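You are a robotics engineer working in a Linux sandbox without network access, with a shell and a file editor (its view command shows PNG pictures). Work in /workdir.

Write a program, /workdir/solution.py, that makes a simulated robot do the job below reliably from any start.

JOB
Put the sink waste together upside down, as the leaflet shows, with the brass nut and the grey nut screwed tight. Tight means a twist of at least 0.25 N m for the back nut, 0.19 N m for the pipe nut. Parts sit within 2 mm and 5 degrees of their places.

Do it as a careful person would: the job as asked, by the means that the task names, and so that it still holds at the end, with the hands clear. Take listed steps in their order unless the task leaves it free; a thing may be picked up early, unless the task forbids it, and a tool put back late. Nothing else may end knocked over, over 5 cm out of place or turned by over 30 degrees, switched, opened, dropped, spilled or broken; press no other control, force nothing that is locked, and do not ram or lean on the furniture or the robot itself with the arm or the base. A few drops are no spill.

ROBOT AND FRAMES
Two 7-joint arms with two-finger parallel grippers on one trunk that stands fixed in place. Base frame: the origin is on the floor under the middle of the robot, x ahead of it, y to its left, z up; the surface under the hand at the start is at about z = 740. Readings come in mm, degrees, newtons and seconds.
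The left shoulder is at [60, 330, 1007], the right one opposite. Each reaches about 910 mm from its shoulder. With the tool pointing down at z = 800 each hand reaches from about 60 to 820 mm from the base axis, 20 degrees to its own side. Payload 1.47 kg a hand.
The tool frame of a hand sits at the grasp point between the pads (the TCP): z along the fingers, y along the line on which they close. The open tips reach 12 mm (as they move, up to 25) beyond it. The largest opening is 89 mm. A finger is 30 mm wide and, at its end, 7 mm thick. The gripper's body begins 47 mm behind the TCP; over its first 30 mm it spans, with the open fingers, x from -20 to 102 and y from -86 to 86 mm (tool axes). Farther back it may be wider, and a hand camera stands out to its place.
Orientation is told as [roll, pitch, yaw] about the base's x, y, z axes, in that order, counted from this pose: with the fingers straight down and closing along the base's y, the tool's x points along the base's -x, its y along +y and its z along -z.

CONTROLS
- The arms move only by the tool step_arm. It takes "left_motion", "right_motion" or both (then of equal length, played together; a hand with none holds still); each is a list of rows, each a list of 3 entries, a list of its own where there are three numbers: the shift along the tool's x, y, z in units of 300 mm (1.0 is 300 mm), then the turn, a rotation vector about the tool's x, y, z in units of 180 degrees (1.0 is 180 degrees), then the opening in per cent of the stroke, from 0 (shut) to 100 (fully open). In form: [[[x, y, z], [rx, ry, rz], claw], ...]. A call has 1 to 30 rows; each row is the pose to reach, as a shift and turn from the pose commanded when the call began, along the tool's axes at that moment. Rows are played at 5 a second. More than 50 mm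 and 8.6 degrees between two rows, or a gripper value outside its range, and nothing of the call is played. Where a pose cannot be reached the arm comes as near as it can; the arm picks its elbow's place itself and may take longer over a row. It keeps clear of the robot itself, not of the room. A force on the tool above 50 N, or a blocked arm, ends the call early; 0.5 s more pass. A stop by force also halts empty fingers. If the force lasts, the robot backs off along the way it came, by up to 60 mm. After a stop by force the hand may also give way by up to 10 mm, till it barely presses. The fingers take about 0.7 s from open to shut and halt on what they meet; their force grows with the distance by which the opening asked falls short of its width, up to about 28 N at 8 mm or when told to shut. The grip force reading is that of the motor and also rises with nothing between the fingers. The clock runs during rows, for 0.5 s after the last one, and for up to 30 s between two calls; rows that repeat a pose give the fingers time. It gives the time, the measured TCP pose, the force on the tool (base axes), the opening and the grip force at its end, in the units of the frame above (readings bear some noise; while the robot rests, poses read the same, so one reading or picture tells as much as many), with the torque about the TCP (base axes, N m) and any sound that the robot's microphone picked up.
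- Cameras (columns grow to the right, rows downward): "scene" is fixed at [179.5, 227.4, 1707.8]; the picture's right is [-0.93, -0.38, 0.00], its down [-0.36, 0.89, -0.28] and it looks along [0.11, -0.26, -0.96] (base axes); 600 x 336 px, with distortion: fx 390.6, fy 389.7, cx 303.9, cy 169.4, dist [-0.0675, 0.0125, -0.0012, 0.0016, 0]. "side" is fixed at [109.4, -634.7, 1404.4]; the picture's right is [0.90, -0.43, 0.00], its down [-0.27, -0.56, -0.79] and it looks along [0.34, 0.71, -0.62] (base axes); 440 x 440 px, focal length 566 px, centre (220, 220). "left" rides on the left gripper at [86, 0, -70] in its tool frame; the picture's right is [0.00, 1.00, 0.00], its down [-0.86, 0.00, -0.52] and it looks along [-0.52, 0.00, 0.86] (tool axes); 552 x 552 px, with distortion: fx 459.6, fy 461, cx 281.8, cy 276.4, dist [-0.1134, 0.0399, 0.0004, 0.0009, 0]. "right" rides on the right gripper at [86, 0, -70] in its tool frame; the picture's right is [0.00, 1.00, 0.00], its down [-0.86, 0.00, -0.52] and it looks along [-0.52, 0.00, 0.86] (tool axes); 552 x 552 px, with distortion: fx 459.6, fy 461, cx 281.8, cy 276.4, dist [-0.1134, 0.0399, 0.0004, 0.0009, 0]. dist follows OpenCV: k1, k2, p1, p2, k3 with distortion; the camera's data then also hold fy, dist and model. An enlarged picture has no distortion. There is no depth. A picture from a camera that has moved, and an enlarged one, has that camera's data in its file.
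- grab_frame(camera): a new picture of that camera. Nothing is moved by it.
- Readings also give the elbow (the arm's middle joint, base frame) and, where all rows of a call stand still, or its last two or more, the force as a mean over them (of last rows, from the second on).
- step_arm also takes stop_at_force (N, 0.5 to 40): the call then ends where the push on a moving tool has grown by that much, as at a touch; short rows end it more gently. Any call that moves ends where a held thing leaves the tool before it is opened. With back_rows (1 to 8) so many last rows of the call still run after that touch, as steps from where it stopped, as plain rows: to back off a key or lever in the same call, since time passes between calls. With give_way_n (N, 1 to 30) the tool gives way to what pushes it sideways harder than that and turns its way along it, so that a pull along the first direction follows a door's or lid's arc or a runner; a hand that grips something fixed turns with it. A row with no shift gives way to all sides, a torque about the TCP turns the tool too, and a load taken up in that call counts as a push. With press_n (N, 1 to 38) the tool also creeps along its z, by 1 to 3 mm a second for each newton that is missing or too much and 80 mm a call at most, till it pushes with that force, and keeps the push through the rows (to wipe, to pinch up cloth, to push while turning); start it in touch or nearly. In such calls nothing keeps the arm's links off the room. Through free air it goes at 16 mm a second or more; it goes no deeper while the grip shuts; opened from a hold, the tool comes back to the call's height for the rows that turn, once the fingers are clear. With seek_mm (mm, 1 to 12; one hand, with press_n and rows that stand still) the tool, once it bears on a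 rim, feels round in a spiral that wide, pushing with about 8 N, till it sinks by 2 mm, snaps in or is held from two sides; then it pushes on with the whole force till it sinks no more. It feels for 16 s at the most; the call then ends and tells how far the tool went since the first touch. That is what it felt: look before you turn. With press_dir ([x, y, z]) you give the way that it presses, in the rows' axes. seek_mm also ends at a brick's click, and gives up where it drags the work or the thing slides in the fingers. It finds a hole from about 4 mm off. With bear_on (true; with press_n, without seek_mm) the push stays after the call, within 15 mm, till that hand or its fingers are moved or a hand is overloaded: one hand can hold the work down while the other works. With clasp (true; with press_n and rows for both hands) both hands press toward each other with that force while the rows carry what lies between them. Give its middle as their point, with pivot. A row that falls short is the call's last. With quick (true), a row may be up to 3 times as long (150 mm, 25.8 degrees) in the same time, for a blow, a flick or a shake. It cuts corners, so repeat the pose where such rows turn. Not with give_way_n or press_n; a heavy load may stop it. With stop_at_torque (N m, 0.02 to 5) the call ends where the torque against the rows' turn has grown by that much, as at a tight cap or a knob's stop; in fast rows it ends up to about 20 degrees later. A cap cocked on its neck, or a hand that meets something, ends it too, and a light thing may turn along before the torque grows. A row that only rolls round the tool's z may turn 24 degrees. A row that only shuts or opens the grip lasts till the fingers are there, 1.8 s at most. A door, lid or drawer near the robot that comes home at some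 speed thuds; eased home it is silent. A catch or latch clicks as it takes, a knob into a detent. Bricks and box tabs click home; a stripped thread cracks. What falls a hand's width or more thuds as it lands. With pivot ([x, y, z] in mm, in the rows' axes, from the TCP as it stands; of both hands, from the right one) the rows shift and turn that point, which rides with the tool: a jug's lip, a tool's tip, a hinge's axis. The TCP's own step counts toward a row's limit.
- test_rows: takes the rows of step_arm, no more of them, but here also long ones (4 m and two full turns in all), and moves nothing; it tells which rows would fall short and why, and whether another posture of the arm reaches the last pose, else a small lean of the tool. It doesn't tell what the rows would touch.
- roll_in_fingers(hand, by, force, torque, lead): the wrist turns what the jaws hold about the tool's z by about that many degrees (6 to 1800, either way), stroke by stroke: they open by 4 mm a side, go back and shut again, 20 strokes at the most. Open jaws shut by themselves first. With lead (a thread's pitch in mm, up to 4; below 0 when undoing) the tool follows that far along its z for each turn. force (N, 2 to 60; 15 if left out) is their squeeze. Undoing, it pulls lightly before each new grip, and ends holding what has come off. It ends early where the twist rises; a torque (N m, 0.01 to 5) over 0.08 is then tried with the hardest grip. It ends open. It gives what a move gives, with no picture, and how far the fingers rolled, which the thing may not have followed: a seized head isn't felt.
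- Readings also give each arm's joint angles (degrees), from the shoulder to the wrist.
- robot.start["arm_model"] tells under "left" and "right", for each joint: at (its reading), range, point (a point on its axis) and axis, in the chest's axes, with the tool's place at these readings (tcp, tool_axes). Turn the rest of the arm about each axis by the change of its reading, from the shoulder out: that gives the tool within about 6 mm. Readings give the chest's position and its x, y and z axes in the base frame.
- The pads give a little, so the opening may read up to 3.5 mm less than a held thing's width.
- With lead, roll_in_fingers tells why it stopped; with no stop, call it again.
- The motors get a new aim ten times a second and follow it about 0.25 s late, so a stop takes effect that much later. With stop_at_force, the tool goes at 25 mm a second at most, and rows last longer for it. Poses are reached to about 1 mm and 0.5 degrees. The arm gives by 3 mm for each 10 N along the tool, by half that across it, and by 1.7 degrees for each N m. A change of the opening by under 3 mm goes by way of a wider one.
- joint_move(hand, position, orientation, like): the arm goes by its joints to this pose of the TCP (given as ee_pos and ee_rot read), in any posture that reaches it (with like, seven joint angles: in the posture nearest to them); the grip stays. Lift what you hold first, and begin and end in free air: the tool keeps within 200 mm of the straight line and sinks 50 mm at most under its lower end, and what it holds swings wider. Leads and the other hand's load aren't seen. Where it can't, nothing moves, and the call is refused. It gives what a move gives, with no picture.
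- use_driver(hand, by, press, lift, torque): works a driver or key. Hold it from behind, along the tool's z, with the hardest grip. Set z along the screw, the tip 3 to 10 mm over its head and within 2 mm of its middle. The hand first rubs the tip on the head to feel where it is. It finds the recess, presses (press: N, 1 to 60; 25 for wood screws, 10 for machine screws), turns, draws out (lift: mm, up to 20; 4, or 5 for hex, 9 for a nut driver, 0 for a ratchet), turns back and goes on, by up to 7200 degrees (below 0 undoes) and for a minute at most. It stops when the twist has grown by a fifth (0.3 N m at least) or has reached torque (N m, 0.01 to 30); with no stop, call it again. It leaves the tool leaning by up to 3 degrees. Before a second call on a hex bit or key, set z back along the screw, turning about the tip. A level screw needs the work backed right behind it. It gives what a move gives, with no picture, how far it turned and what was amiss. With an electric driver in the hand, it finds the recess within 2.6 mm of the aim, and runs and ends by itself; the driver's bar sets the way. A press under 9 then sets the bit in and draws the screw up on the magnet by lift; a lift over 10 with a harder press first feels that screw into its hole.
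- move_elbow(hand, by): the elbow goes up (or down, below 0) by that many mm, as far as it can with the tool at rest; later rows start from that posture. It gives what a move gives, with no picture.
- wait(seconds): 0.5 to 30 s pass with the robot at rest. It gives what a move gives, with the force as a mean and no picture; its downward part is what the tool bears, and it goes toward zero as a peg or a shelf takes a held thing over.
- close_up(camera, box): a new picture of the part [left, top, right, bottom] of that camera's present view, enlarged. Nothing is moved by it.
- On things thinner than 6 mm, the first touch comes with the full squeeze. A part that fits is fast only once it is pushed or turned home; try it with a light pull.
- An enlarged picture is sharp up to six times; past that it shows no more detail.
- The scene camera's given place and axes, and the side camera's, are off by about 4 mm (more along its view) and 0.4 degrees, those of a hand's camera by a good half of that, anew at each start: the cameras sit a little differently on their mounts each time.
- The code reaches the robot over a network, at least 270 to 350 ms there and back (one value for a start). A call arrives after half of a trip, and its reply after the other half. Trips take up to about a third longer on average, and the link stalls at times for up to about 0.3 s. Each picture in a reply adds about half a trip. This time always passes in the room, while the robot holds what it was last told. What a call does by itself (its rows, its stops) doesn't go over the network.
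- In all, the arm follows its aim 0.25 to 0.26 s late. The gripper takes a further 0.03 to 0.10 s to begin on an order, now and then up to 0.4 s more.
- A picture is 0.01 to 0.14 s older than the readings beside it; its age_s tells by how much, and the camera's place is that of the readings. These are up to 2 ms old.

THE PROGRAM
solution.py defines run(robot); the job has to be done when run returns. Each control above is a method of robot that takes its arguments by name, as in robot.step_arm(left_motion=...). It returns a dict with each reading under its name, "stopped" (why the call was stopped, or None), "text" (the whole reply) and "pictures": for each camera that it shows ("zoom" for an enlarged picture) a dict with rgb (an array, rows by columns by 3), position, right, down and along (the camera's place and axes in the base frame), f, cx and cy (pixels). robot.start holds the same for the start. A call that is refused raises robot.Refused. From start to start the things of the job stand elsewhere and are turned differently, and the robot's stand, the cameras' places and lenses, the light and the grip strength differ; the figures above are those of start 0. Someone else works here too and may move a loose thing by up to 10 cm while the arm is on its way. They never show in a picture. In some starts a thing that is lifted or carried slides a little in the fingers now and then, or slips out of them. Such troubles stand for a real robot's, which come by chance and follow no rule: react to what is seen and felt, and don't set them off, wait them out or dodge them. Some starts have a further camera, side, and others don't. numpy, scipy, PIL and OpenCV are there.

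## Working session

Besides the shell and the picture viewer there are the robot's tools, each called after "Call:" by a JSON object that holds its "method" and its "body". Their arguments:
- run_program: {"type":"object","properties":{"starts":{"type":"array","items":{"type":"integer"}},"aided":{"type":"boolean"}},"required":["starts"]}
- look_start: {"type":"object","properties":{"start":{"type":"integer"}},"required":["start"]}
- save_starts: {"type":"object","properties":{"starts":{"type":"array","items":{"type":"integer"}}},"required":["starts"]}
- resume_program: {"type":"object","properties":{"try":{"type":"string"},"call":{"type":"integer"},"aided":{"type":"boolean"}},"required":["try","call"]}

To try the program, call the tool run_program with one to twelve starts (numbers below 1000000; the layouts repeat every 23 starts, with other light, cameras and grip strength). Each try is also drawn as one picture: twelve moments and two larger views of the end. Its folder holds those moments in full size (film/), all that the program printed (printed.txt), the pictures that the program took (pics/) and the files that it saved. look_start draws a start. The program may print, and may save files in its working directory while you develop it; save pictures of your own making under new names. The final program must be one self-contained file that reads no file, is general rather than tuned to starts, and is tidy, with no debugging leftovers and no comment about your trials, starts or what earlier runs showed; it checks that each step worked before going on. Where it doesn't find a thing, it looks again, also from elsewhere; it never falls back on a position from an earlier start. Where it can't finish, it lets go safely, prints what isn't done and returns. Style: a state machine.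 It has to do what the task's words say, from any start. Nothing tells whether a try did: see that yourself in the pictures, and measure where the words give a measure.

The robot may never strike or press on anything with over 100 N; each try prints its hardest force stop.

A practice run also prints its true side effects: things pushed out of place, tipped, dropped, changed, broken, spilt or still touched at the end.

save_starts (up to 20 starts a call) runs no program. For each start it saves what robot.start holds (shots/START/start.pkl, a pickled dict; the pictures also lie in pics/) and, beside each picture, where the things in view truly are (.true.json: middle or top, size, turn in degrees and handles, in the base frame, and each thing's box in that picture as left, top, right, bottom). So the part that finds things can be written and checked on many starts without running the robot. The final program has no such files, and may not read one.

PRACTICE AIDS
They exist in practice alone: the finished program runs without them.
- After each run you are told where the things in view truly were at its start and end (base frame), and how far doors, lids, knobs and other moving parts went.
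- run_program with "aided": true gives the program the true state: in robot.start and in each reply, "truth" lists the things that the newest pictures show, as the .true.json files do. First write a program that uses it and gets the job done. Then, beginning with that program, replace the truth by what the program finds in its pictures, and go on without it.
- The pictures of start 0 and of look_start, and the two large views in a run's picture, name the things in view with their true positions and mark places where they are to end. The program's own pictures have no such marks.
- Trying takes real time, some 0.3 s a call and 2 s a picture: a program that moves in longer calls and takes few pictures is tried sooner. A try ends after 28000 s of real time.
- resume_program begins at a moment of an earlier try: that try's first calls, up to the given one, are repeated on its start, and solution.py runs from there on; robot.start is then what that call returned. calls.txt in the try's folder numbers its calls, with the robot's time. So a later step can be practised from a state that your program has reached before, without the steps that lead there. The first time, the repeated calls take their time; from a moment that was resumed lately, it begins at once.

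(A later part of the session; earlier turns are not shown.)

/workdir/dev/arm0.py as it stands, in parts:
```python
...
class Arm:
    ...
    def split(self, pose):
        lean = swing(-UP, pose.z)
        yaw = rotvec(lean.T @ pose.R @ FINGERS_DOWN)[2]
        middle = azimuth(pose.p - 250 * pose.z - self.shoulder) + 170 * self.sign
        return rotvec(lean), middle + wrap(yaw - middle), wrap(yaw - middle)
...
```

View /workdir/view/ends051.png

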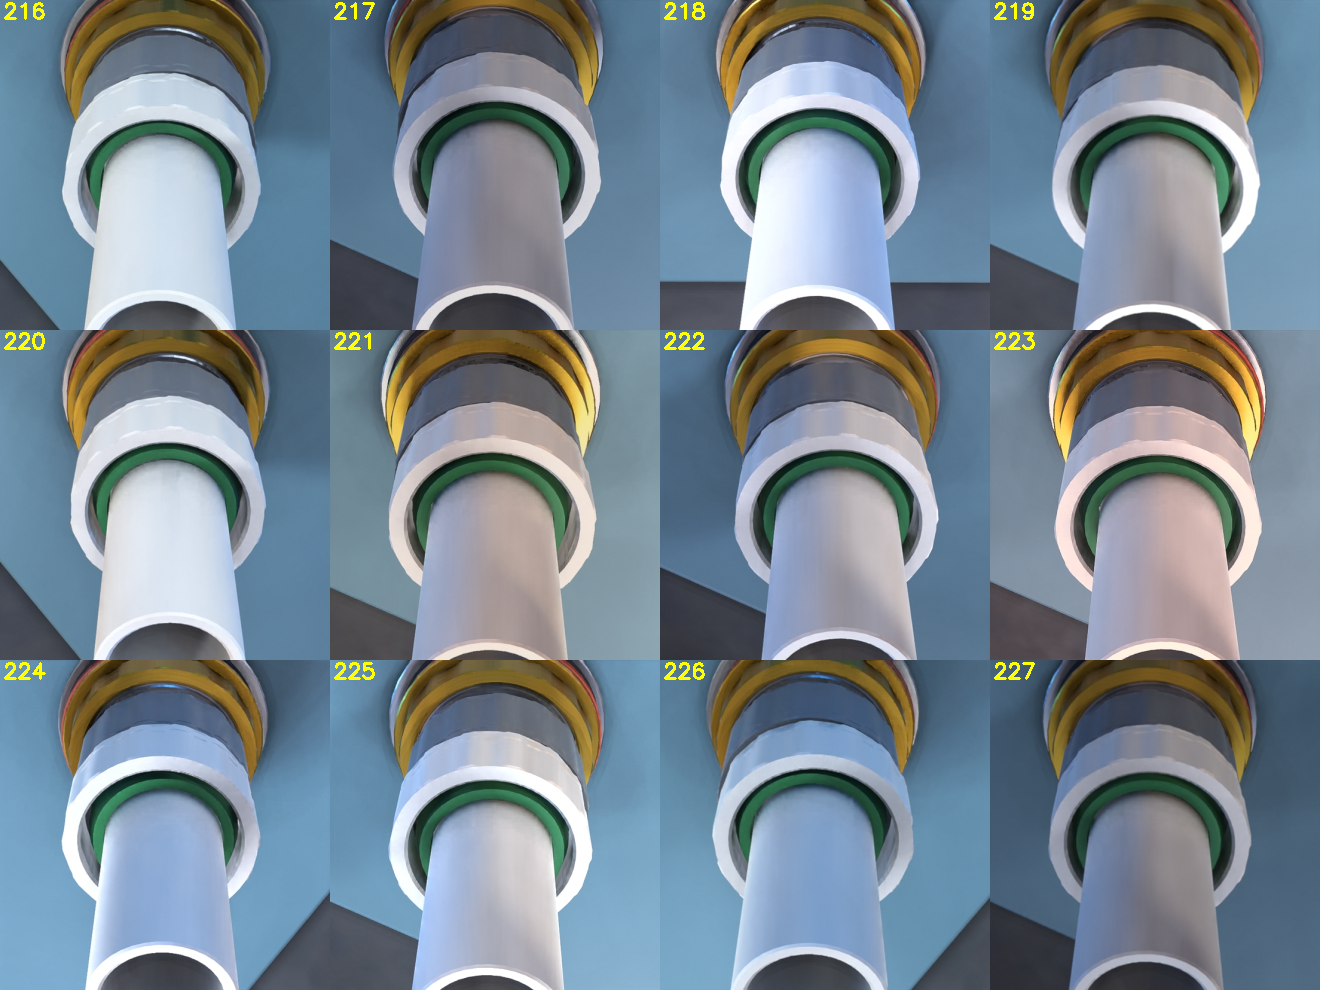

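View /workdir/view/m219_225.png

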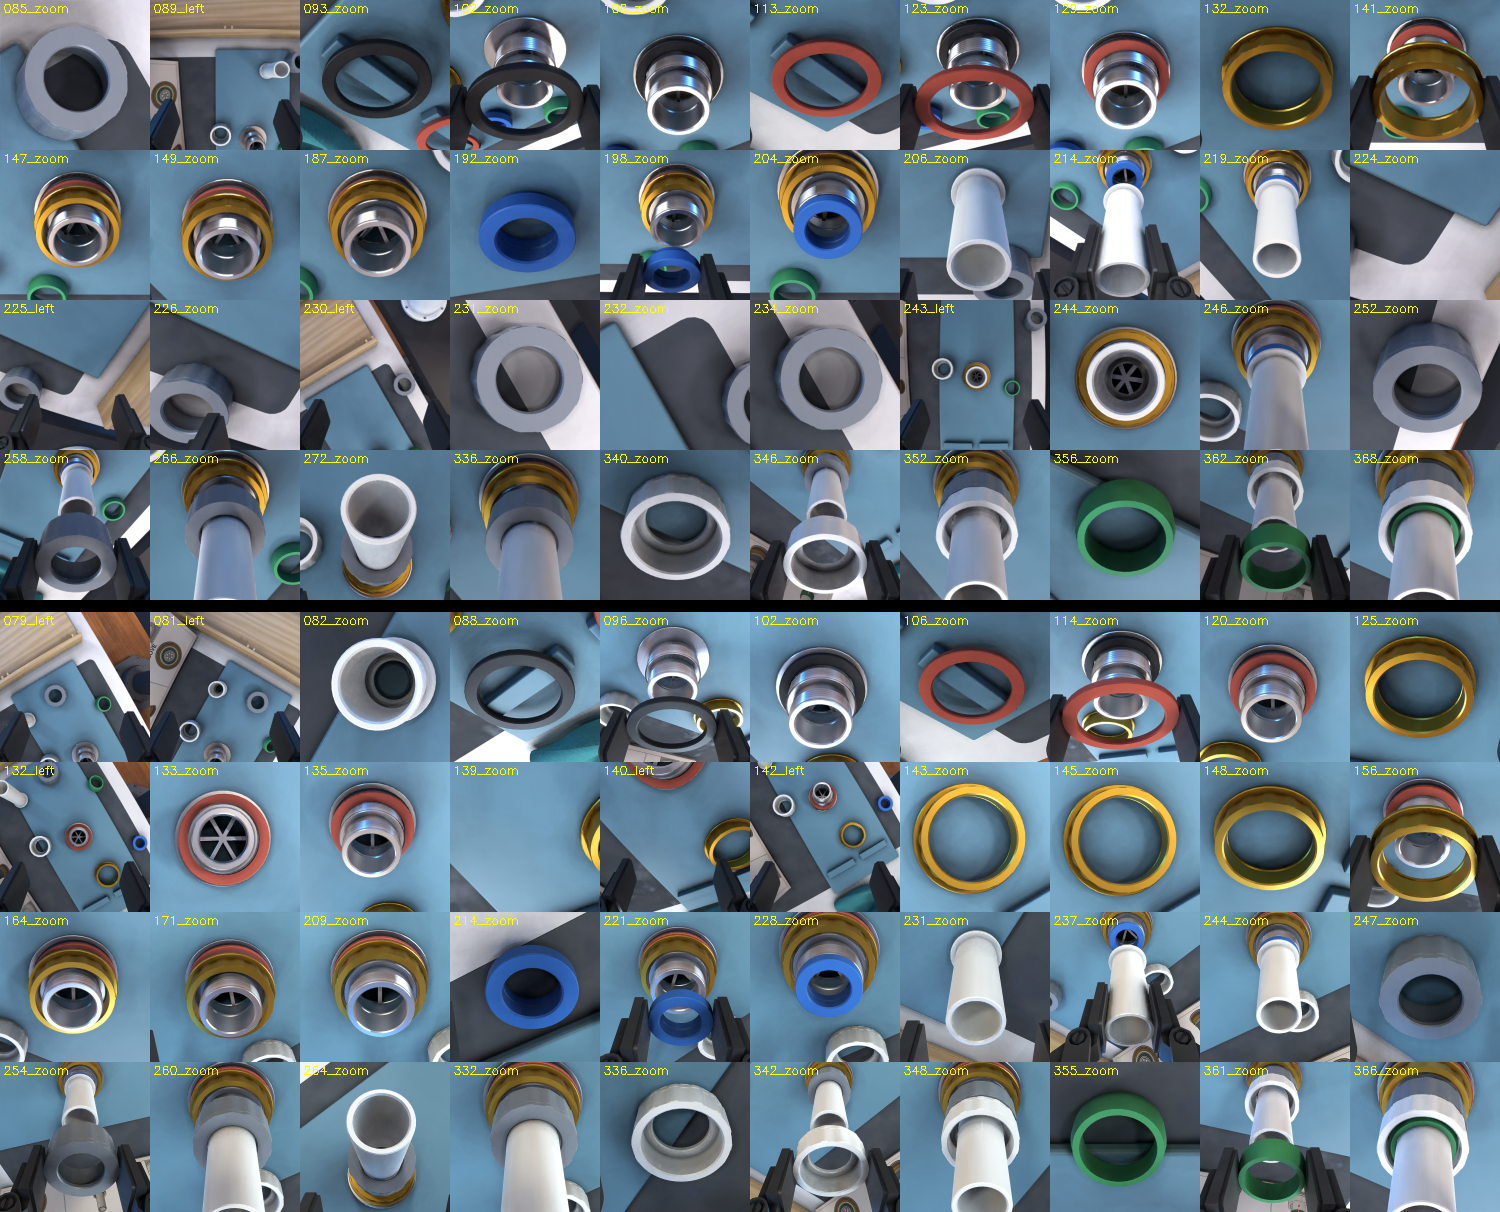

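Call:
{"method": "run_program", "body": {"starts": [228,229,230,231,232,233,234,235,236,237,238,239]}}

```text
start 228: the program ran to its end; ended at 730 s after 304 calls; force stops 0; side effects: none; picture: runs/052_start228/film.png
truly, at the start (base frame, mm): rubber washer middle [530.0, 175.0, 758.0], turned -90.0 degrees; fibre washer middle [435.0, 175.0, 758.0], turned -90.0 degrees; collar seal middle [567.0, 55.0, 755.0], turned 10.0 degrees; tail pipe middle [493.0, -123.0, 795.0], turned -153.0 degrees; trap nut middle [537.0, -213.0, 758.0], turned 94.0 degrees; cone seal middle [366.0, 63.0, 752.0], turned -60.0 degrees; back nut middle [578.0, -20.0, 755.0], turned 94.0 degrees; pipe nut middle [388.0, -188.0, 761.0], turned 42.0 degrees; teal cloth middle [483.0, 334.0, 758.0]; orange towel middle [724.0, 346.0, 760.0]; sink waste middle [480.0, -10.0, 771.0], turned -90.0 degrees; parts board middle [480.0, -10.0, 748.0], turned -90.0 degrees; linen tray middle [580.0, -390.0, 763.0], turned -90.0 degrees; leaflet middle [755.0, -36.0, 873.0], turned -86.0 degrees; divider middle [490.0, -550.0, 774.0], turned 0.0 degrees
truly, at the end (base frame, mm): rubber washer middle [479.0, -8.0, 753.0], turned -70.0 degrees; fibre washer middle [479.0, -7.0, 758.0], turned -63.0 degrees; collar seal middle [479.0, -8.0, 794.0], turned -50.0 degrees; tail pipe middle [480.0, -8.0, 843.0], turned 163.0 degrees; trap nut middle [480.0, -8.0, 819.0], turned 59.0 degrees; cone seal middle [480.0, -8.0, 820.0], turned 5.0 degrees; back nut middle [479.0, -8.0, 767.0], turned 114.0 degrees; pipe nut middle [479.0, -8.0, 796.0], turned 40.0 degrees; divider middle [490.0, -550.0, 774.0], turned 0.0 degrees; divider middle [490.0, -595.0,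 774.0], turned 0.0 degrees; divider middle [490.0, -640.0, 774.0], turned 0.0 degrees; slotted block middle [490.0, -595.0, 749.0], turned 0.0 degrees; teal cloth middle [483.0, 334.0, 758.0]
The sink waste is put together, and both nuts are tight.

start 229: the program ran to its end; ended at 729 s after 293 calls; force stops 0; side effects: none; picture: runs/052_start229/film.png
truly, at the start (base frame, mm): rubber washer middle [480.0, 225.0, 758.0], turned -90.0 degrees; fibre washer middle [385.0, 225.0, 758.0], turned -90.0 degrees; collar seal middle [546.0, 116.0, 748.0], turned 95.0 degrees; tail pipe middle [278.0, 18.0, 758.0], turned 95.0 degrees; trap nut middle [454.0, -175.0, 758.0], turned -107.0 degrees; cone seal middle [529.0, 11.0, 755.0], turned 77.0 degrees; back nut middle [320.0, 107.0, 754.0], turned 168.0 degrees; pipe nut middle [346.0, -137.0, 761.0], turned -31.0 degrees; sink waste middle [430.0, 40.0, 771.0], turned -90.0 degrees; parts board middle [430.0, 40.0, 748.0], turned -90.0 degrees; leaflet middle [704.0, 30.0, 873.0], turned -97.0 degrees; linen tray middle [530.0, -340.0, 763.0], turned -90.0 degrees; teal cloth middle [433.0, 384.0, 758.0]
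truly, at the end (base frame, mm): rubber washer middle [426.0, 39.0, 753.0], turned 140.0 degrees; fibre washer middle [427.0, 39.0, 758.0], turned 94.0 degrees; collar seal middle [427.0, 38.0, 794.0], turned 23.0 degrees; tail pipe middle [427.0, 37.0, 843.0], turned -131.0 degrees; trap nut middle [427.0, 37.0, 819.0], turned -93.0 degrees; cone seal middle [426.0, 38.0, 820.0], turned 75.0 degrees; back nut middle [428.0, 38.0, 767.0], turned 0.0 degrees; pipe nut middle [428.0, 38.0, 796.0], turned -83.0 degrees; divider middle [440.0, -500.0, 774.0], turned 0.0 degrees; divider middle [440.0, -545.0, 774.0], turned 0.0 degrees; divider middle [440.0, -590.0, 774.0], turned 0.0 degrees; slotted block middle [440.0, -545.0, 749.0], turned 0.0 degrees; teal cloth middle [433.0, 384.0, 758.0]; linen tray middle [530.0, -340.0, 763.0], turned -90.0 degrees
The sink waste is put together, and both nuts are tight.

start 230: the program ran to its end; ended at 819 s after 347 calls; force stops 1, the hardest at 50 N; side effects: none; picture: runs/052_start230/film.png
truly, at the start (base frame, mm): rubber washer middle [430.0, 175.0, 758.0], turned -90.0 degrees; fibre washer middle [335.0, 175.0, 758.0], turned -90.0 degrees; collar seal middle [236.0, 165.0, 747.0], turned 45.0 degrees; tail pipe middle [373.0, -180.0, 795.0], turned 45.0 degrees; trap nut middle [247.0, -183.0, 750.0], turned -47.0 degrees; cone seal middle [321.0, 93.0, 755.0], turned 125.0 degrees; back nut middle [425.0, 87.0, 755.0], turned -90.0 degrees; pipe nut middle [479.0, -26.0, 761.0], turned 148.0 degrees; sink waste middle [380.0, -10.0, 771.0], turned -90.0 degrees; parts board middle [380.0, -10.0, 748.0], turned -90.0 degrees; leaflet middle [667.0, -13.0, 873.0], turned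 -91.0 degrees; teal cloth middle [383.0, 334.0, 758.0]; linen tray middle [480.0, -390.0, 763.0], turned -90.0 degrees; orange towel middle [624.0, 346.0, 760.0]
truly, at the end (base frame, mm): rubber washer middle [384.0, -17.0, 753.0], turned -127.0 degrees; fibre washer middle [384.0, -17.0, 758.0], turned -172.0 degrees; tail pipe middle [385.0, -17.0, 843.0], turned 41.0 degrees; trap nut middle [384.0, -17.0, 819.0], turned -33.0 degrees; cone seal middle [384.0, -17.0, 820.0], turned 124.0 degrees; back nut middle [385.0, -17.0, 767.0], turned -117.0 degrees; pipe nut middle [385.0, -17.0, 796.0], turned 153.0 degrees; divider middle [390.0, -550.0, 774.0], turned 0.0 degrees; divider middle [390.0, -595.0, 774.0], turned 0.0 degrees; divider middle [390.0, -640.0, 774.0], turned 0.0 degrees; slotted block middle [390.0, -595.0, 749.0], turned 0.0 degrees; teal cloth middle [383.0, 334.0, 758.0]; linen tray middle [480.0, -390.0, 763.0], turned -90.0 degrees
The sink waste is put together, and both nuts are tight.

start 231: the program ran to its end; ended at 760 s after 313 calls; force stops 1, the hardest at 50 N; side effects: none; picture: runs/052_start231/film.png
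truly, at the start (base frame, mm): rubber washer middle [580.0, 125.0, 758.0], turned -90.0 degrees; fibre washer middle [485.0, 125.0, 758.0], turned -90.0 degrees; collar seal middle [399.0, 141.0, 747.0], turned -53.0 degrees; tail pipe middle [389.0, -280.0, 787.0], turned -146.0 degrees; trap nut middle [549.0, -162.0, 758.0], turned -23.0 degrees; cone seal middle [418.0, -124.0, 752.0], turned -74.0 degrees; back nut middle [575.0, 37.0, 755.0], turned -90.0 degrees; pipe nut middle [398.0, -22.0, 753.0], turned -171.0 degrees; teal cloth middle [533.0, 284.0, 758.0]; sink waste middle [530.0, -60.0, 771.0], turned -90.0 degrees; parts board middle [530.0, -60.0, 748.0], turned -90.0 degrees; linen tray middle [630.0, -440.0, 763.0], turned -90.0 degrees; orange towel middle [774.0, 296.0, 760.0]
truly, at the end (base frame, mm): rubber washer middle [528.0, -57.0, 753.0], turned 127.0 degrees; fibre washer middle [528.0, -58.0, 758.0], turned 95.0 degrees; collar seal middle [526.0, -57.0, 794.0], turned 159.0 degrees; tail pipe middle [526.0, -57.0, 843.0], turned 159.0 degrees; trap nut middle [526.0, -57.0, 819.0], turned -10.0 degrees; cone seal middle [526.0, -57.0, 820.0], turned -14.0 degrees; back nut middle [527.0, -58.0, 767.0], turned 134.0 degrees; pipe nut middle [527.0, -58.0, 796.0], turned 92.0 degrees; divider middle [540.0, -600.0, 774.0], turned 0.0 degrees; divider middle [540.0, -645.0, 774.0], turned 0.0 degrees; divider middle [540.0, -690.0, 774.0], turned 0.0 degrees; slotted block middle [540.0, -645.0, 749.0], turned 0.0 degrees
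The sink waste is put together, and both nuts are tight.

start 232: the program ran to its end; ended at 762 s after 312 calls; force stops 0; side effects: none; picture: runs/052_start232/film.png
truly, at the start (base frame, mm): rubber washer middle [430.0, 175.0, 758.0], turned -90.0 degrees; fibre washer middle [335.0, 175.0, 758.0], turned -90.0 degrees; collar seal middle [271.0, -95.0, 752.0], turned -78.0 degrees; tail pipe middle [529.0, -9.0, 758.0], turned -109.0 degrees; trap nut middle [359.0, -148.0, 758.0], turned 119.0 degrees; cone seal middle [238.0, -210.0, 747.0], turned -89.0 degrees; back nut middle [425.0, 87.0, 755.0], turned -90.0 degrees; pipe nut middle [273.0, 31.0, 759.0], turned 21.0 degrees; sink waste middle [380.0, -10.0, 771.0], turned -90.0 degrees; parts board middle [380.0, -10.0, 748.0], turned -90.0 degrees; leaflet middle [680.0, -9.0, 873.0], turned -80.0 degrees; teal cloth middle [383.0, 334.0, 758.0]; linen tray middle [480.0, -390.0, 763.0], turned -90.0 degrees; orange towel middle [624.0, 346.0, 760.0]
truly, at the end (base frame, mm): rubber washer middle [378.0, -10.0, 753.0], turned 173.0 degrees; fibre washer middle [378.0, -11.0, 758.0], turned 125.0 degrees; collar seal middle [379.0, -11.0, 794.0], turned -101.0 degrees; tail pipe middle [380.0, -11.0, 843.0], turned 170.0 degrees; trap nut middle [379.0, -11.0, 819.0], turned 149.0 degrees; cone seal middle [379.0, -11.0, 820.0], turned -133.0 degrees; back nut middle [379.0, -11.0, 767.0], turned -180.0 degrees; pipe nut middle [379.0, -11.0, 796.0], turned -31.0 degrees; divider middle [390.0, -550.0, 774.0], turned 0.0 degrees; divider middle [390.0, -595.0, 774.0], turned 0.0 degrees; divider middle [390.0, -640.0, 774.0], turned 0.0 degrees; slotted block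 middle [390.0, -595.0, 749.0], turned 0.0 degrees; teal cloth middle [383.0, 334.0, 758.0]; linen tray middle [480.0, -390.0, 763.0], turned -90.0 degrees
Setback: the cone seal has met the end of the pipe
The sink waste is put together, and both nuts are tight.

start 233: the program ran to its end; ended at 745 s after 298 calls; force stops 0; side effects: none; picture: runs/052_start233/film.png
truly, at the start (base frame, mm): rubber washer middle [630.0, 75.0, 758.0], turned -90.0 degrees; fibre washer middle [535.0, 75.0, 758.0], turned -90.0 degrees; collar seal middle [473.0, -38.0, 753.0], turned -99.0 degrees; tail pipe middle [491.0, -299.0, 795.0], turned -62.0 degrees; trap nut middle [670.0, -111.0, 758.0], turned 9.0 degrees; cone seal middle [695.0, -302.0, 752.0], turned -81.0 degrees; back nut middle [625.0, -13.0, 755.0], turned -90.0 degrees; pipe nut middle [467.0, -141.0, 758.0], turned 103.0 degrees; sink waste middle [580.0, -110.0, 771.0], turned -90.0 degrees; parts board middle [580.0, -110.0, 748.0], turned -90.0 degrees; teal cloth middle [583.0, 234.0, 758.0]
truly, at the end (base frame, mm): rubber washer middle [577.0, -106.0, 753.0], turned 30.0 degrees; fibre washer middle [577.0, -106.0, 758.0], turned 139.0 degrees; collar seal middle [576.0, -106.0, 794.0], turned 89.0 degrees; tail pipe middle [576.0, -106.0, 843.0], turned -128.0 degrees; trap nut middle [575.0, -106.0, 819.0], turned 26.0 degrees; cone seal middle [576.0, -106.0, 820.0], turned -84.0 degrees; back nut middle [576.0, -106.0, 767.0], turned 132.0 degrees; pipe nut middle [576.0, -106.0, 796.0], turned 82.0 degrees; divider middle [590.0, -650.0, 774.0], turned 0.0 degrees
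The sink waste is put together, and both nuts are tight.

start 234: the program ran to its end; ended at 726 s after 289 calls; force stops 1, the hardest at 50 N; side effects: none; picture: runs/052_start234/film.png
truly, at the start (base frame, mm): rubber washer middle [430.0, 175.0, 758.0], turned -90.0 degrees; fibre washer middle [335.0, 175.0, 758.0], turned -90.0 degrees; collar seal middle [283.0, -49.0, 755.0], turned 109.0 degrees; tail pipe middle [464.0, -54.0, 795.0], turned 36.0 degrees; trap nut middle [468.0, -202.0, 758.0], turned -66.0 degrees; cone seal middle [351.0, -162.0, 755.0], turned -26.0 degrees; back nut middle [425.0, 87.0, 755.0], turned -90.0 degrees; pipe nut middle [262.0, -176.0, 758.0], turned 13.0 degrees; leaflet middle [660.0, -45.0, 873.0], turned -95.0 degrees; sink waste middle [380.0, -10.0, 771.0], turned -90.0 degrees; linen tray middle [480.0, -390.0, 763.0], turned -90.0 degrees; parts board middle [380.0, -10.0, 748.0], turned -90.0 degrees; teal cloth middle [383.0, 334.0, 758.0]; divider middle [390.0, -550.0, 774.0], turned 0.0 degrees
truly, at the end (base frame, mm): rubber washer middle [379.0, -6.0, 753.0], turned -154.0 degrees; fibre washer middle [378.0, -6.0, 758.0], turned -169.0 degrees; collar seal middle [378.0, -7.0, 794.0], turned 101.0 degrees; tail pipe middle [378.0, -7.0, 843.0], turned 29.0 degrees; trap nut middle [378.0, -7.0, 819.0], turned -66.0 degrees; cone seal middle [378.0, -7.0, 820.0], turned -26.0 degrees; back nut middle [378.0, -6.0, 767.0], turned -131.0 degrees; pipe nut middle [378.0, -6.0, 796.0], turned 47.0 degrees; divider middle [390.0, -550.0, 774.0], turned 0.0 degrees; divider middle [390.0, -595.0, 774.0], turned 0.0 degrees; divider middle [390.0, -640.0, 774.0], turned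 0.0 degrees; slotted block middle [390.0, -595.0, 749.0], turned 0.0 degrees; teal cloth middle [383.0, 334.0, 758.0]; linen tray middle [480.0, -390.0, 763.0], turned -90.0 degrees
The sink waste is put together, and both nuts are tight.

start 235: the program ran to its end; ended at 829 s after 353 calls; force stops 0; side effects: none; picture: runs/052_start235/film.png
truly, at the start (base frame, mm): rubber washer middle [430.0, 175.0, 758.0], turned -90.0 degrees; fibre washer middle [335.0, 175.0, 758.0], turned -90.0 degrees; collar seal middle [296.0, 6.0, 755.0], turned -117.0 degrees; tail pipe middle [229.0, -109.0, 787.0], turned -88.0 degrees; trap nut middle [416.0, -185.0, 758.0], turned 88.0 degrees; cone seal middle [269.0, -198.0, 752.0], turned 151.0 degrees; back nut middle [380.0, 85.0, 755.0], turned 16.0 degrees; pipe nut middle [484.0, -97.0, 760.0], turned 145.0 degrees; sink waste middle [380.0, -10.0, 771.0], turned -90.0 degrees; leaflet middle [643.0, -41.0, 873.0], turned -88.0 degrees; parts board middle [380.0, -10.0, 748.0], turned -90.0 degrees; linen tray middle [480.0, -390.0, 763.0], turned -90.0 degrees; teal cloth middle [383.0, 334.0, 758.0]
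truly, at the end (base frame, mm): rubber washer middle [381.0, -8.0, 753.0], turned -138.0 degrees; fibre washer middle [381.0, -9.0, 758.0], turned -153.0 degrees; collar seal middle [382.0, -8.0, 794.0], turned -138.0 degrees; tail pipe middle [382.0, -8.0, 843.0], turned -99.0 degrees; trap nut middle [382.0, -9.0, 819.0], turned 87.0 degrees; cone seal middle [381.0, -8.0, 820.0], turned -176.0 degrees; back nut middle [382.0, -9.0, 767.0], turned -37.0 degrees; pipe nut middle [382.0, -9.0, 796.0], turned 164.0 degrees; divider middle [390.0, -550.0, 774.0], turned 0.0 degrees; divider middle [390.0, -595.0, 774.0], turned 0.0 degrees; divider middle [390.0, -640.0, 774.0], turned 0.0 degrees; slotted block middle [390.0, -595.0, 749.0], turned 0.0 degrees; teal cloth middle [383.0, 334.0, 758.0]; linen tray middle [480.0, -390.0, 763.0], turned -90.0 degrees
Setback: moving the back nut: stopped in row 7 (left hand): the held thing left the tool
Setback: moving the back nut: stopped in row 7 (left hand): the held thing left the tool
Setback: the pipe nut has met the end of the pipe
Setback: the pipe nut has met the end of the pipe
The sink waste is put together, and both nuts are tight.

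start 236: the program ran to its end; ended at 888 s after 364 calls; force stops 0; side effects: none; picture: runs/052_start236/film.png
truly, at the start (base frame, mm): rubber washer middle [430.0, 225.0, 758.0], turned -90.0 degrees; fibre washer middle [335.0, 225.0, 758.0], turned -90.0 degrees; collar seal middle [433.0, 140.0, 755.0], turned -100.0 degrees; tail pipe middle [524.0, -30.0, 758.0], turned 98.0 degrees; trap nut middle [393.0, -157.0, 758.0], turned -175.0 degrees; cone seal middle [310.0, -177.0, 755.0], turned -38.0 degrees; back nut middle [262.0, 55.0, 753.0], turned -46.0 degrees; pipe nut middle [305.0, -73.0, 761.0], turned -112.0 degrees; teal cloth middle [383.0, 384.0, 758.0]; sink waste middle [380.0, 40.0, 771.0], turned -90.0 degrees; orange towel middle [624.0, 396.0, 760.0]; parts board middle [380.0, 40.0, 748.0], turned -90.0 degrees; linen tray middle [480.0, -340.0, 763.0], turned -90.0 degrees; leaflet middle [665.0, 40.0, 873.0], turned -82.0 degrees; divider middle [390.0, -500.0, 774.0], turned 0.0 degrees
truly, at the end (base frame, mm): rubber washer middle [379.0, 39.0, 753.0], turned -176.0 degrees; fibre washer middle [380.0, 39.0, 758.0], turned -177.0 degrees; collar seal middle [380.0, 38.0, 794.0], turned 171.0 degrees; tail pipe middle [380.0, 38.0, 843.0], turned 55.0 degrees; trap nut middle [380.0, 38.0, 819.0], turned -137.0 degrees; cone seal middle [379.0, 38.0, 820.0], turned -8.0 degrees; back nut middle [380.0, 38.0, 767.0], turned -153.0 degrees; pipe nut middle [380.0, 38.0, 796.0], turned 178.0 degrees; divider middle [390.0, -500.0, 774.0], turned 0.0 degrees; divider middle [390.0, -545.0, 774.0], turned 0.0 degrees; divider middle [390.0, -590.0, 774.0], turned 0.0 degrees; slotted block middle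 [390.0, -545.0, 749.0], turned 0.0 degrees; teal cloth middle [383.0, 384.0, 758.0]; linen tray middle [480.0, -340.0, 763.0], turned -90.0 degrees
Setback: the tail pipe sticks on its way down
Setback: moving the trap nut: stopped in row 13 (right hand): the held thing left the tool
Setback: moving the cone seal: stopped in row 16 (left hand): the held thing left the tool
The sink waste is put together, and both nuts are tight.

start 237: the program ran to its end; ended at 852 s after 361 calls; force stops 1, the hardest at 50 N; side effects: none; picture: runs/052_start237/film.png
truly, at the start (base frame, mm): rubber washer middle [480.0, 225.0, 758.0], turned -90.0 degrees; fibre washer middle [385.0, 225.0, 758.0], turned -90.0 degrees; collar seal middle [344.0, 125.0, 755.0], turned 178.0 degrees; tail pipe middle [268.0, -50.0, 758.0], turned 95.0 degrees; trap nut middle [522.0, -163.0, 758.0], turned 131.0 degrees; cone seal middle [433.0, -79.0, 755.0], turned -74.0 degrees; back nut middle [535.0, 93.0, 755.0], turned 177.0 degrees; pipe nut middle [308.0, -122.0, 757.0], turned -177.0 degrees; sink waste middle [430.0, 40.0, 771.0], turned -90.0 degrees; parts board middle [430.0, 40.0, 748.0], turned -90.0 degrees; teal cloth middle [433.0, 384.0, 758.0]; leaflet middle [696.0, 17.0, 873.0], turned -93.0 degrees; linen tray middle [530.0, -340.0, 763.0], turned -90.0 degrees
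truly, at the end (base frame, mm): rubber washer middle [429.0, 42.0, 753.0], turned 71.0 degrees; fibre washer middle [430.0, 42.0, 758.0], turned 130.0 degrees; collar seal middle [429.0, 41.0, 794.0], turned 147.0 degrees; tail pipe middle [428.0, 41.0, 843.0], turned 80.0 degrees; trap nut middle [428.0, 41.0, 819.0], turned -169.0 degrees; cone seal middle [428.0, 41.0, 820.0], turned -89.0 degrees; back nut middle [429.0, 41.0, 767.0], turned 76.0 degrees; pipe nut middle [429.0, 41.0, 796.0], turned 164.0 degrees; divider middle [440.0, -500.0, 774.0], turned 0.0 degrees; divider middle [440.0, -545.0, 774.0], turned 0.0 degrees; divider middle [440.0, -590.0, 774.0], turned 0.0 degrees; slotted block middle [440.0, -545.0, 749.0], turned 0.0 degrees; teal cloth middle [433.0, 384.0, 758.0]; linen tray middle [530.0, -340.0, 763.0], turned -90.0 degrees
Setback: moving the hand: stopped in row 3 (left hand): the force on the tool passed its limit at 50 N (the readings are from after the stop)
Setback: the stack is not where it was
The sink waste is put together, and both nuts are tight.

start 238: the program ran to its end; ended at 797 s after 311 calls; force stops 1, the hardest at 50 N; side effects: none; picture: runs/052_start238/film.png
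truly, at the start (base frame, mm): rubber washer middle [580.0, 125.0, 758.0], turned -90.0 degrees; fibre washer middle [485.0, 125.0, 758.0], turned -90.0 degrees; collar seal middle [410.0, -95.0, 748.0], turned 102.0 degrees; tail pipe middle [392.0, -256.0, 787.0], turned 144.0 degrees; trap nut middle [615.0, -163.0, 758.0], turned 151.0 degrees; cone seal middle [405.0, -182.0, 747.0], turned 146.0 degrees; back nut middle [624.0, -47.0, 755.0], turned 72.0 degrees; pipe nut middle [396.0, 21.0, 753.0], turned -51.0 degrees; linen tray middle [630.0, -440.0, 763.0], turned -90.0 degrees; teal cloth middle [533.0, 284.0, 758.0]; sink waste middle [530.0, -60.0, 771.0], turned -90.0 degrees; parts board middle [530.0, -60.0, 748.0], turned -90.0 degrees; leaflet middle [806.0, -67.0, 873.0], turned -88.0 degrees; divider middle [540.0, -600.0, 774.0], turned 0.0 degrees; divider middle [540.0, -645.0, 774.0], turned 0.0 degrees; slotted block middle [540.0, -645.0, 749.0], turned 0.0 degrees
truly, at the end (base frame, mm): rubber washer middle [525.0, -58.0, 753.0], turned 158.0 degrees; fibre washer middle [525.0, -58.0, 758.0], turned -113.0 degrees; collar seal middle [525.0, -58.0, 794.0], turned 21.0 degrees; tail pipe middle [525.0, -58.0, 843.0], turned 48.0 degrees; trap nut middle [524.0, -58.0, 819.0], turned 164.0 degrees; cone seal middle [525.0, -58.0, 820.0], turned 176.0 degrees; back nut middle [525.0, -59.0, 767.0], turned 28.0 degrees; pipe nut middle [525.0, -59.0, 796.0], turned -117.0 degrees; divider middle [540.0, -600.0, 774.0], turned 0.0 degrees; divider middle [540.0, -645.0, 774.0], turned 0.0 degrees; divider middle [540.0, -690.0, 774.0], turned 0.0 degrees; slotted block middle [540.0, -645.0, 749.0], turned 0.0 degrees
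Setback: moving the hand: stopped in row 3 (right hand): the force on the tool passed its limit at 50 N (the readings are from after the stop)
The sink waste is put together, and both nuts are tight.

start 239: the program ran to its end; ended at 723 s after 294 calls; force stops 0; side effects: none; picture: runs/052_start239/film.png
truly, at the start (base frame, mm): rubber washer middle [430.0, 175.0, 758.0], turned -90.0 degrees; fibre washer middle [335.0, 175.0, 758.0], turned -90.0 degrees; collar seal middle [302.0, 83.0, 755.0], turned 29.0 degrees; tail pipe middle [364.0, -143.0, 795.0], turned 138.0 degrees; trap nut middle [454.0, -222.0, 758.0], turned 103.0 degrees; cone seal middle [364.0, -210.0, 755.0], turned 5.0 degrees; back nut middle [293.0, -47.0, 755.0], turned 93.0 degrees; pipe nut middle [275.0, -171.0, 760.0], turned -117.0 degrees; sink waste middle [380.0, -10.0, 771.0], turned -90.0 degrees; parts board middle [380.0, -10.0, 748.0], turned -90.0 degrees; teal cloth middle [383.0, 334.0, 758.0]; linen tray middle [480.0, -390.0, 763.0], turned -90.0 degrees; leaflet middle [675.0, -12.0, 873.0], turned -103.0 degrees; orange towel middle [624.0, 346.0, 760.0]
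truly, at the end (base frame, mm): rubber washer middle [381.0, -6.0, 753.0], turned -142.0 degrees; fibre washer middle [381.0, -6.0, 758.0], turned -142.0 degrees; collar seal middle [381.0, -6.0, 794.0], turned 23.0 degrees; tail pipe middle [380.0, -6.0, 843.0], turned 104.0 degrees; trap nut middle [380.0, -6.0, 819.0], turned 59.0 degrees; cone seal middle [380.0, -6.0, 820.0], turned -8.0 degrees; back nut middle [381.0, -6.0, 767.0], turned 18.0 degrees; pipe nut middle [381.0, -6.0, 796.0], turned -124.0 degrees; divider middle [390.0, -550.0, 774.0], turned 0.0 degrees; divider middle [390.0, -595.0, 774.0], turned 0.0 degrees; divider middle [390.0, -640.0, 774.0], turned 0.0 degrees; slotted block middle [390.0, -595.0, 749.0], turned 0.0 degrees; teal cloth middle [383.0, 334.0, 758.0]; linen tray middle [480.0, -390.0, 763.0], turned -90.0 degrees
The sink waste is put together, and both nuts are tight.
```

```bash
cd /workdir && cat > dev/mp.py <<'E'
import cv2,numpy as np,glob,sys
n=int(sys.argv[2]); out=[]
for d in sys.argv[3:]:
    fs=sorted(glob.glob(f'runs/{d}/pics/*.png'),key=lambda f:int(f.split('/')[-1].split('_')[0]))[-n:]
    ims=[]
    for f in fs:
        im=cv2.resize(cv2.imread(f),(150,150),interpolation=cv2.INTER_AREA); cv2.putText(im,f.split('/')[-1][:-4],(3,12),0,0.4,(0,255,255),1); ims.append(im)
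    out+=[np.hstack(ims[i:i+10]) for i in range(0,n,10)]+[np.zeros((12,1500,3),np.uint8)]
cv2.imwrite(f'view/{sys.argv[1]}.png',np.vstack(out))
E
python dev/mp.py m230 60 052_start230; python dev/mp.py m237_238 40 052_start237 052_start238
```

```text
(no output)
```

View /workdir/view/m230.png

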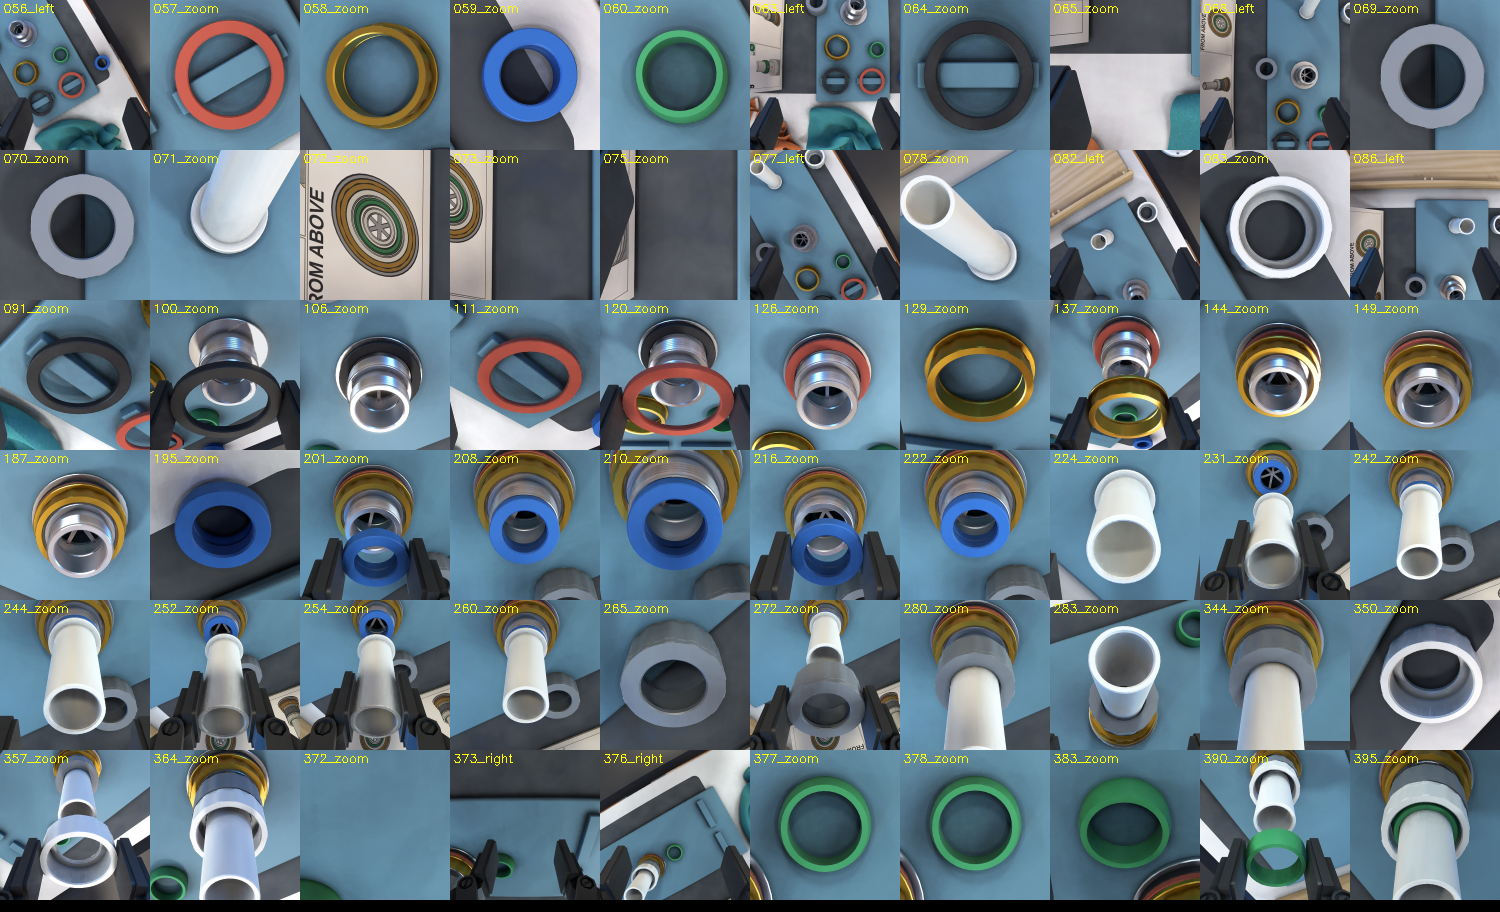

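View /workdir/view/m237_238.png

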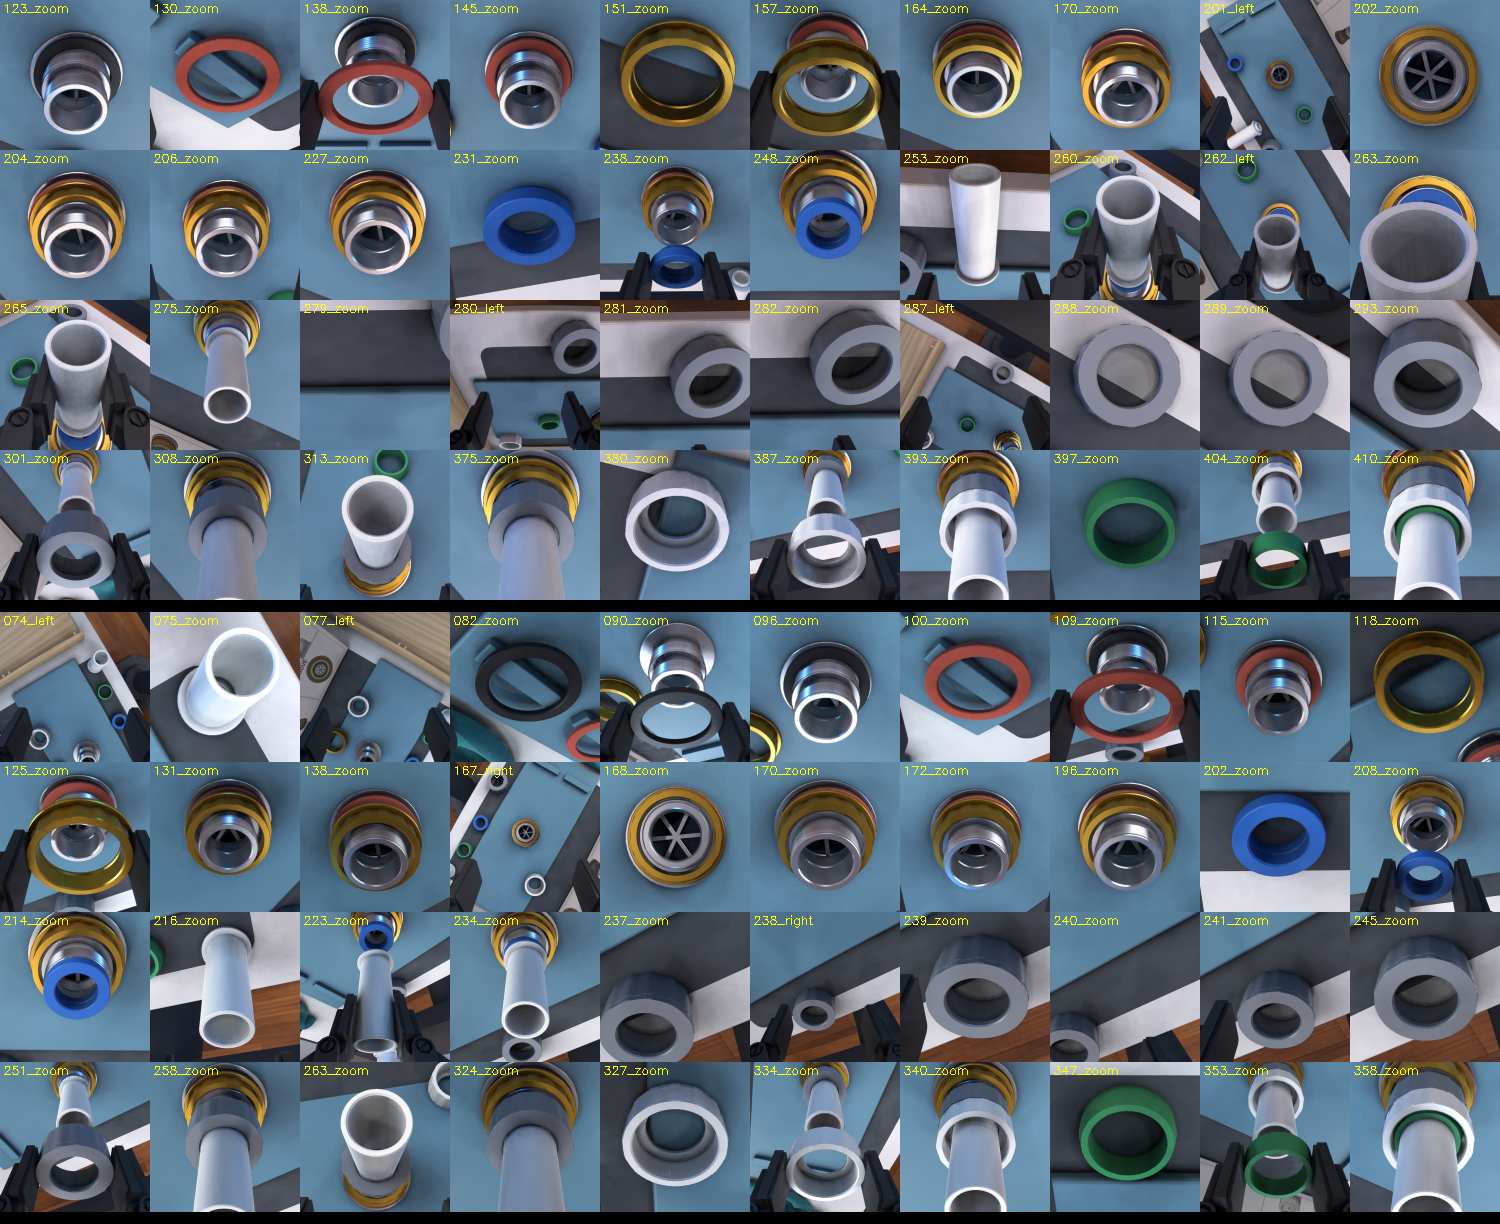

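```bash
cd /workdir && for d in runs/050_start212 runs/051_start216 runs/052_start239; do cmp solution.py $d/solution.py && echo same as $d; done; grep -n "^import\|^from\|print(" solution.py; echo ---; grep -n -i "truth\|pickle\|debug\|trial\|[^._f ]\bopen(\| open(\|imwrite\|start [0-9]" solution.py; echo ---; cat runs/05[012]_*/printed.txt | sed 's/stopped in row [0-9]* ([a-z]* hand): //' | sort | uniq -c | sort -rn
```

```text
same as runs/050_start212
same as runs/051_start216
same as runs/052_start239
5:import copy
6:import math
7:from collections import namedtuple
8:from functools import lru_cache, partial
9:from itertools import product
11:import cv2
12:import numpy as np
13:from scipy.ndimage import maximum_filter1d
14:from scipy.spatial.transform import Rotation
1317:                print('Setback:', trouble)
1891:        print('The sink waste is put together, and both nuts are tight.')
1912:            print('Setback:', trouble)
1915:        print('Not done:', '; '.join(undone or ['the hand is not parked']))
---
868:    def open(self, opening):
---
     25 The sink waste is put together, and both nuts are tight.
      2 Setback: the pipe nut has met the end of the pipe
      2 Setback: moving the hand: the force on the tool passed its limit at 50 N (the readings are from after the stop)
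      2 Setback: moving the back nut: the held thing left the tool
      1 Setback: the tail pipe sticks on its way down
      1 Setback: the stack is not where it was
      1 Setback: the left arm does not get to its place
      1 Setback: the fingers did not close on the back nut
      1 Setback: the cone seal has met the end of the pipe
      1 Setback: moving the trap nut: the held thing left the tool
      1 Setback: moving the fibre washer: the held thing left the tool
      1 Setback: moving the cone seal: the held thing left the tool
```

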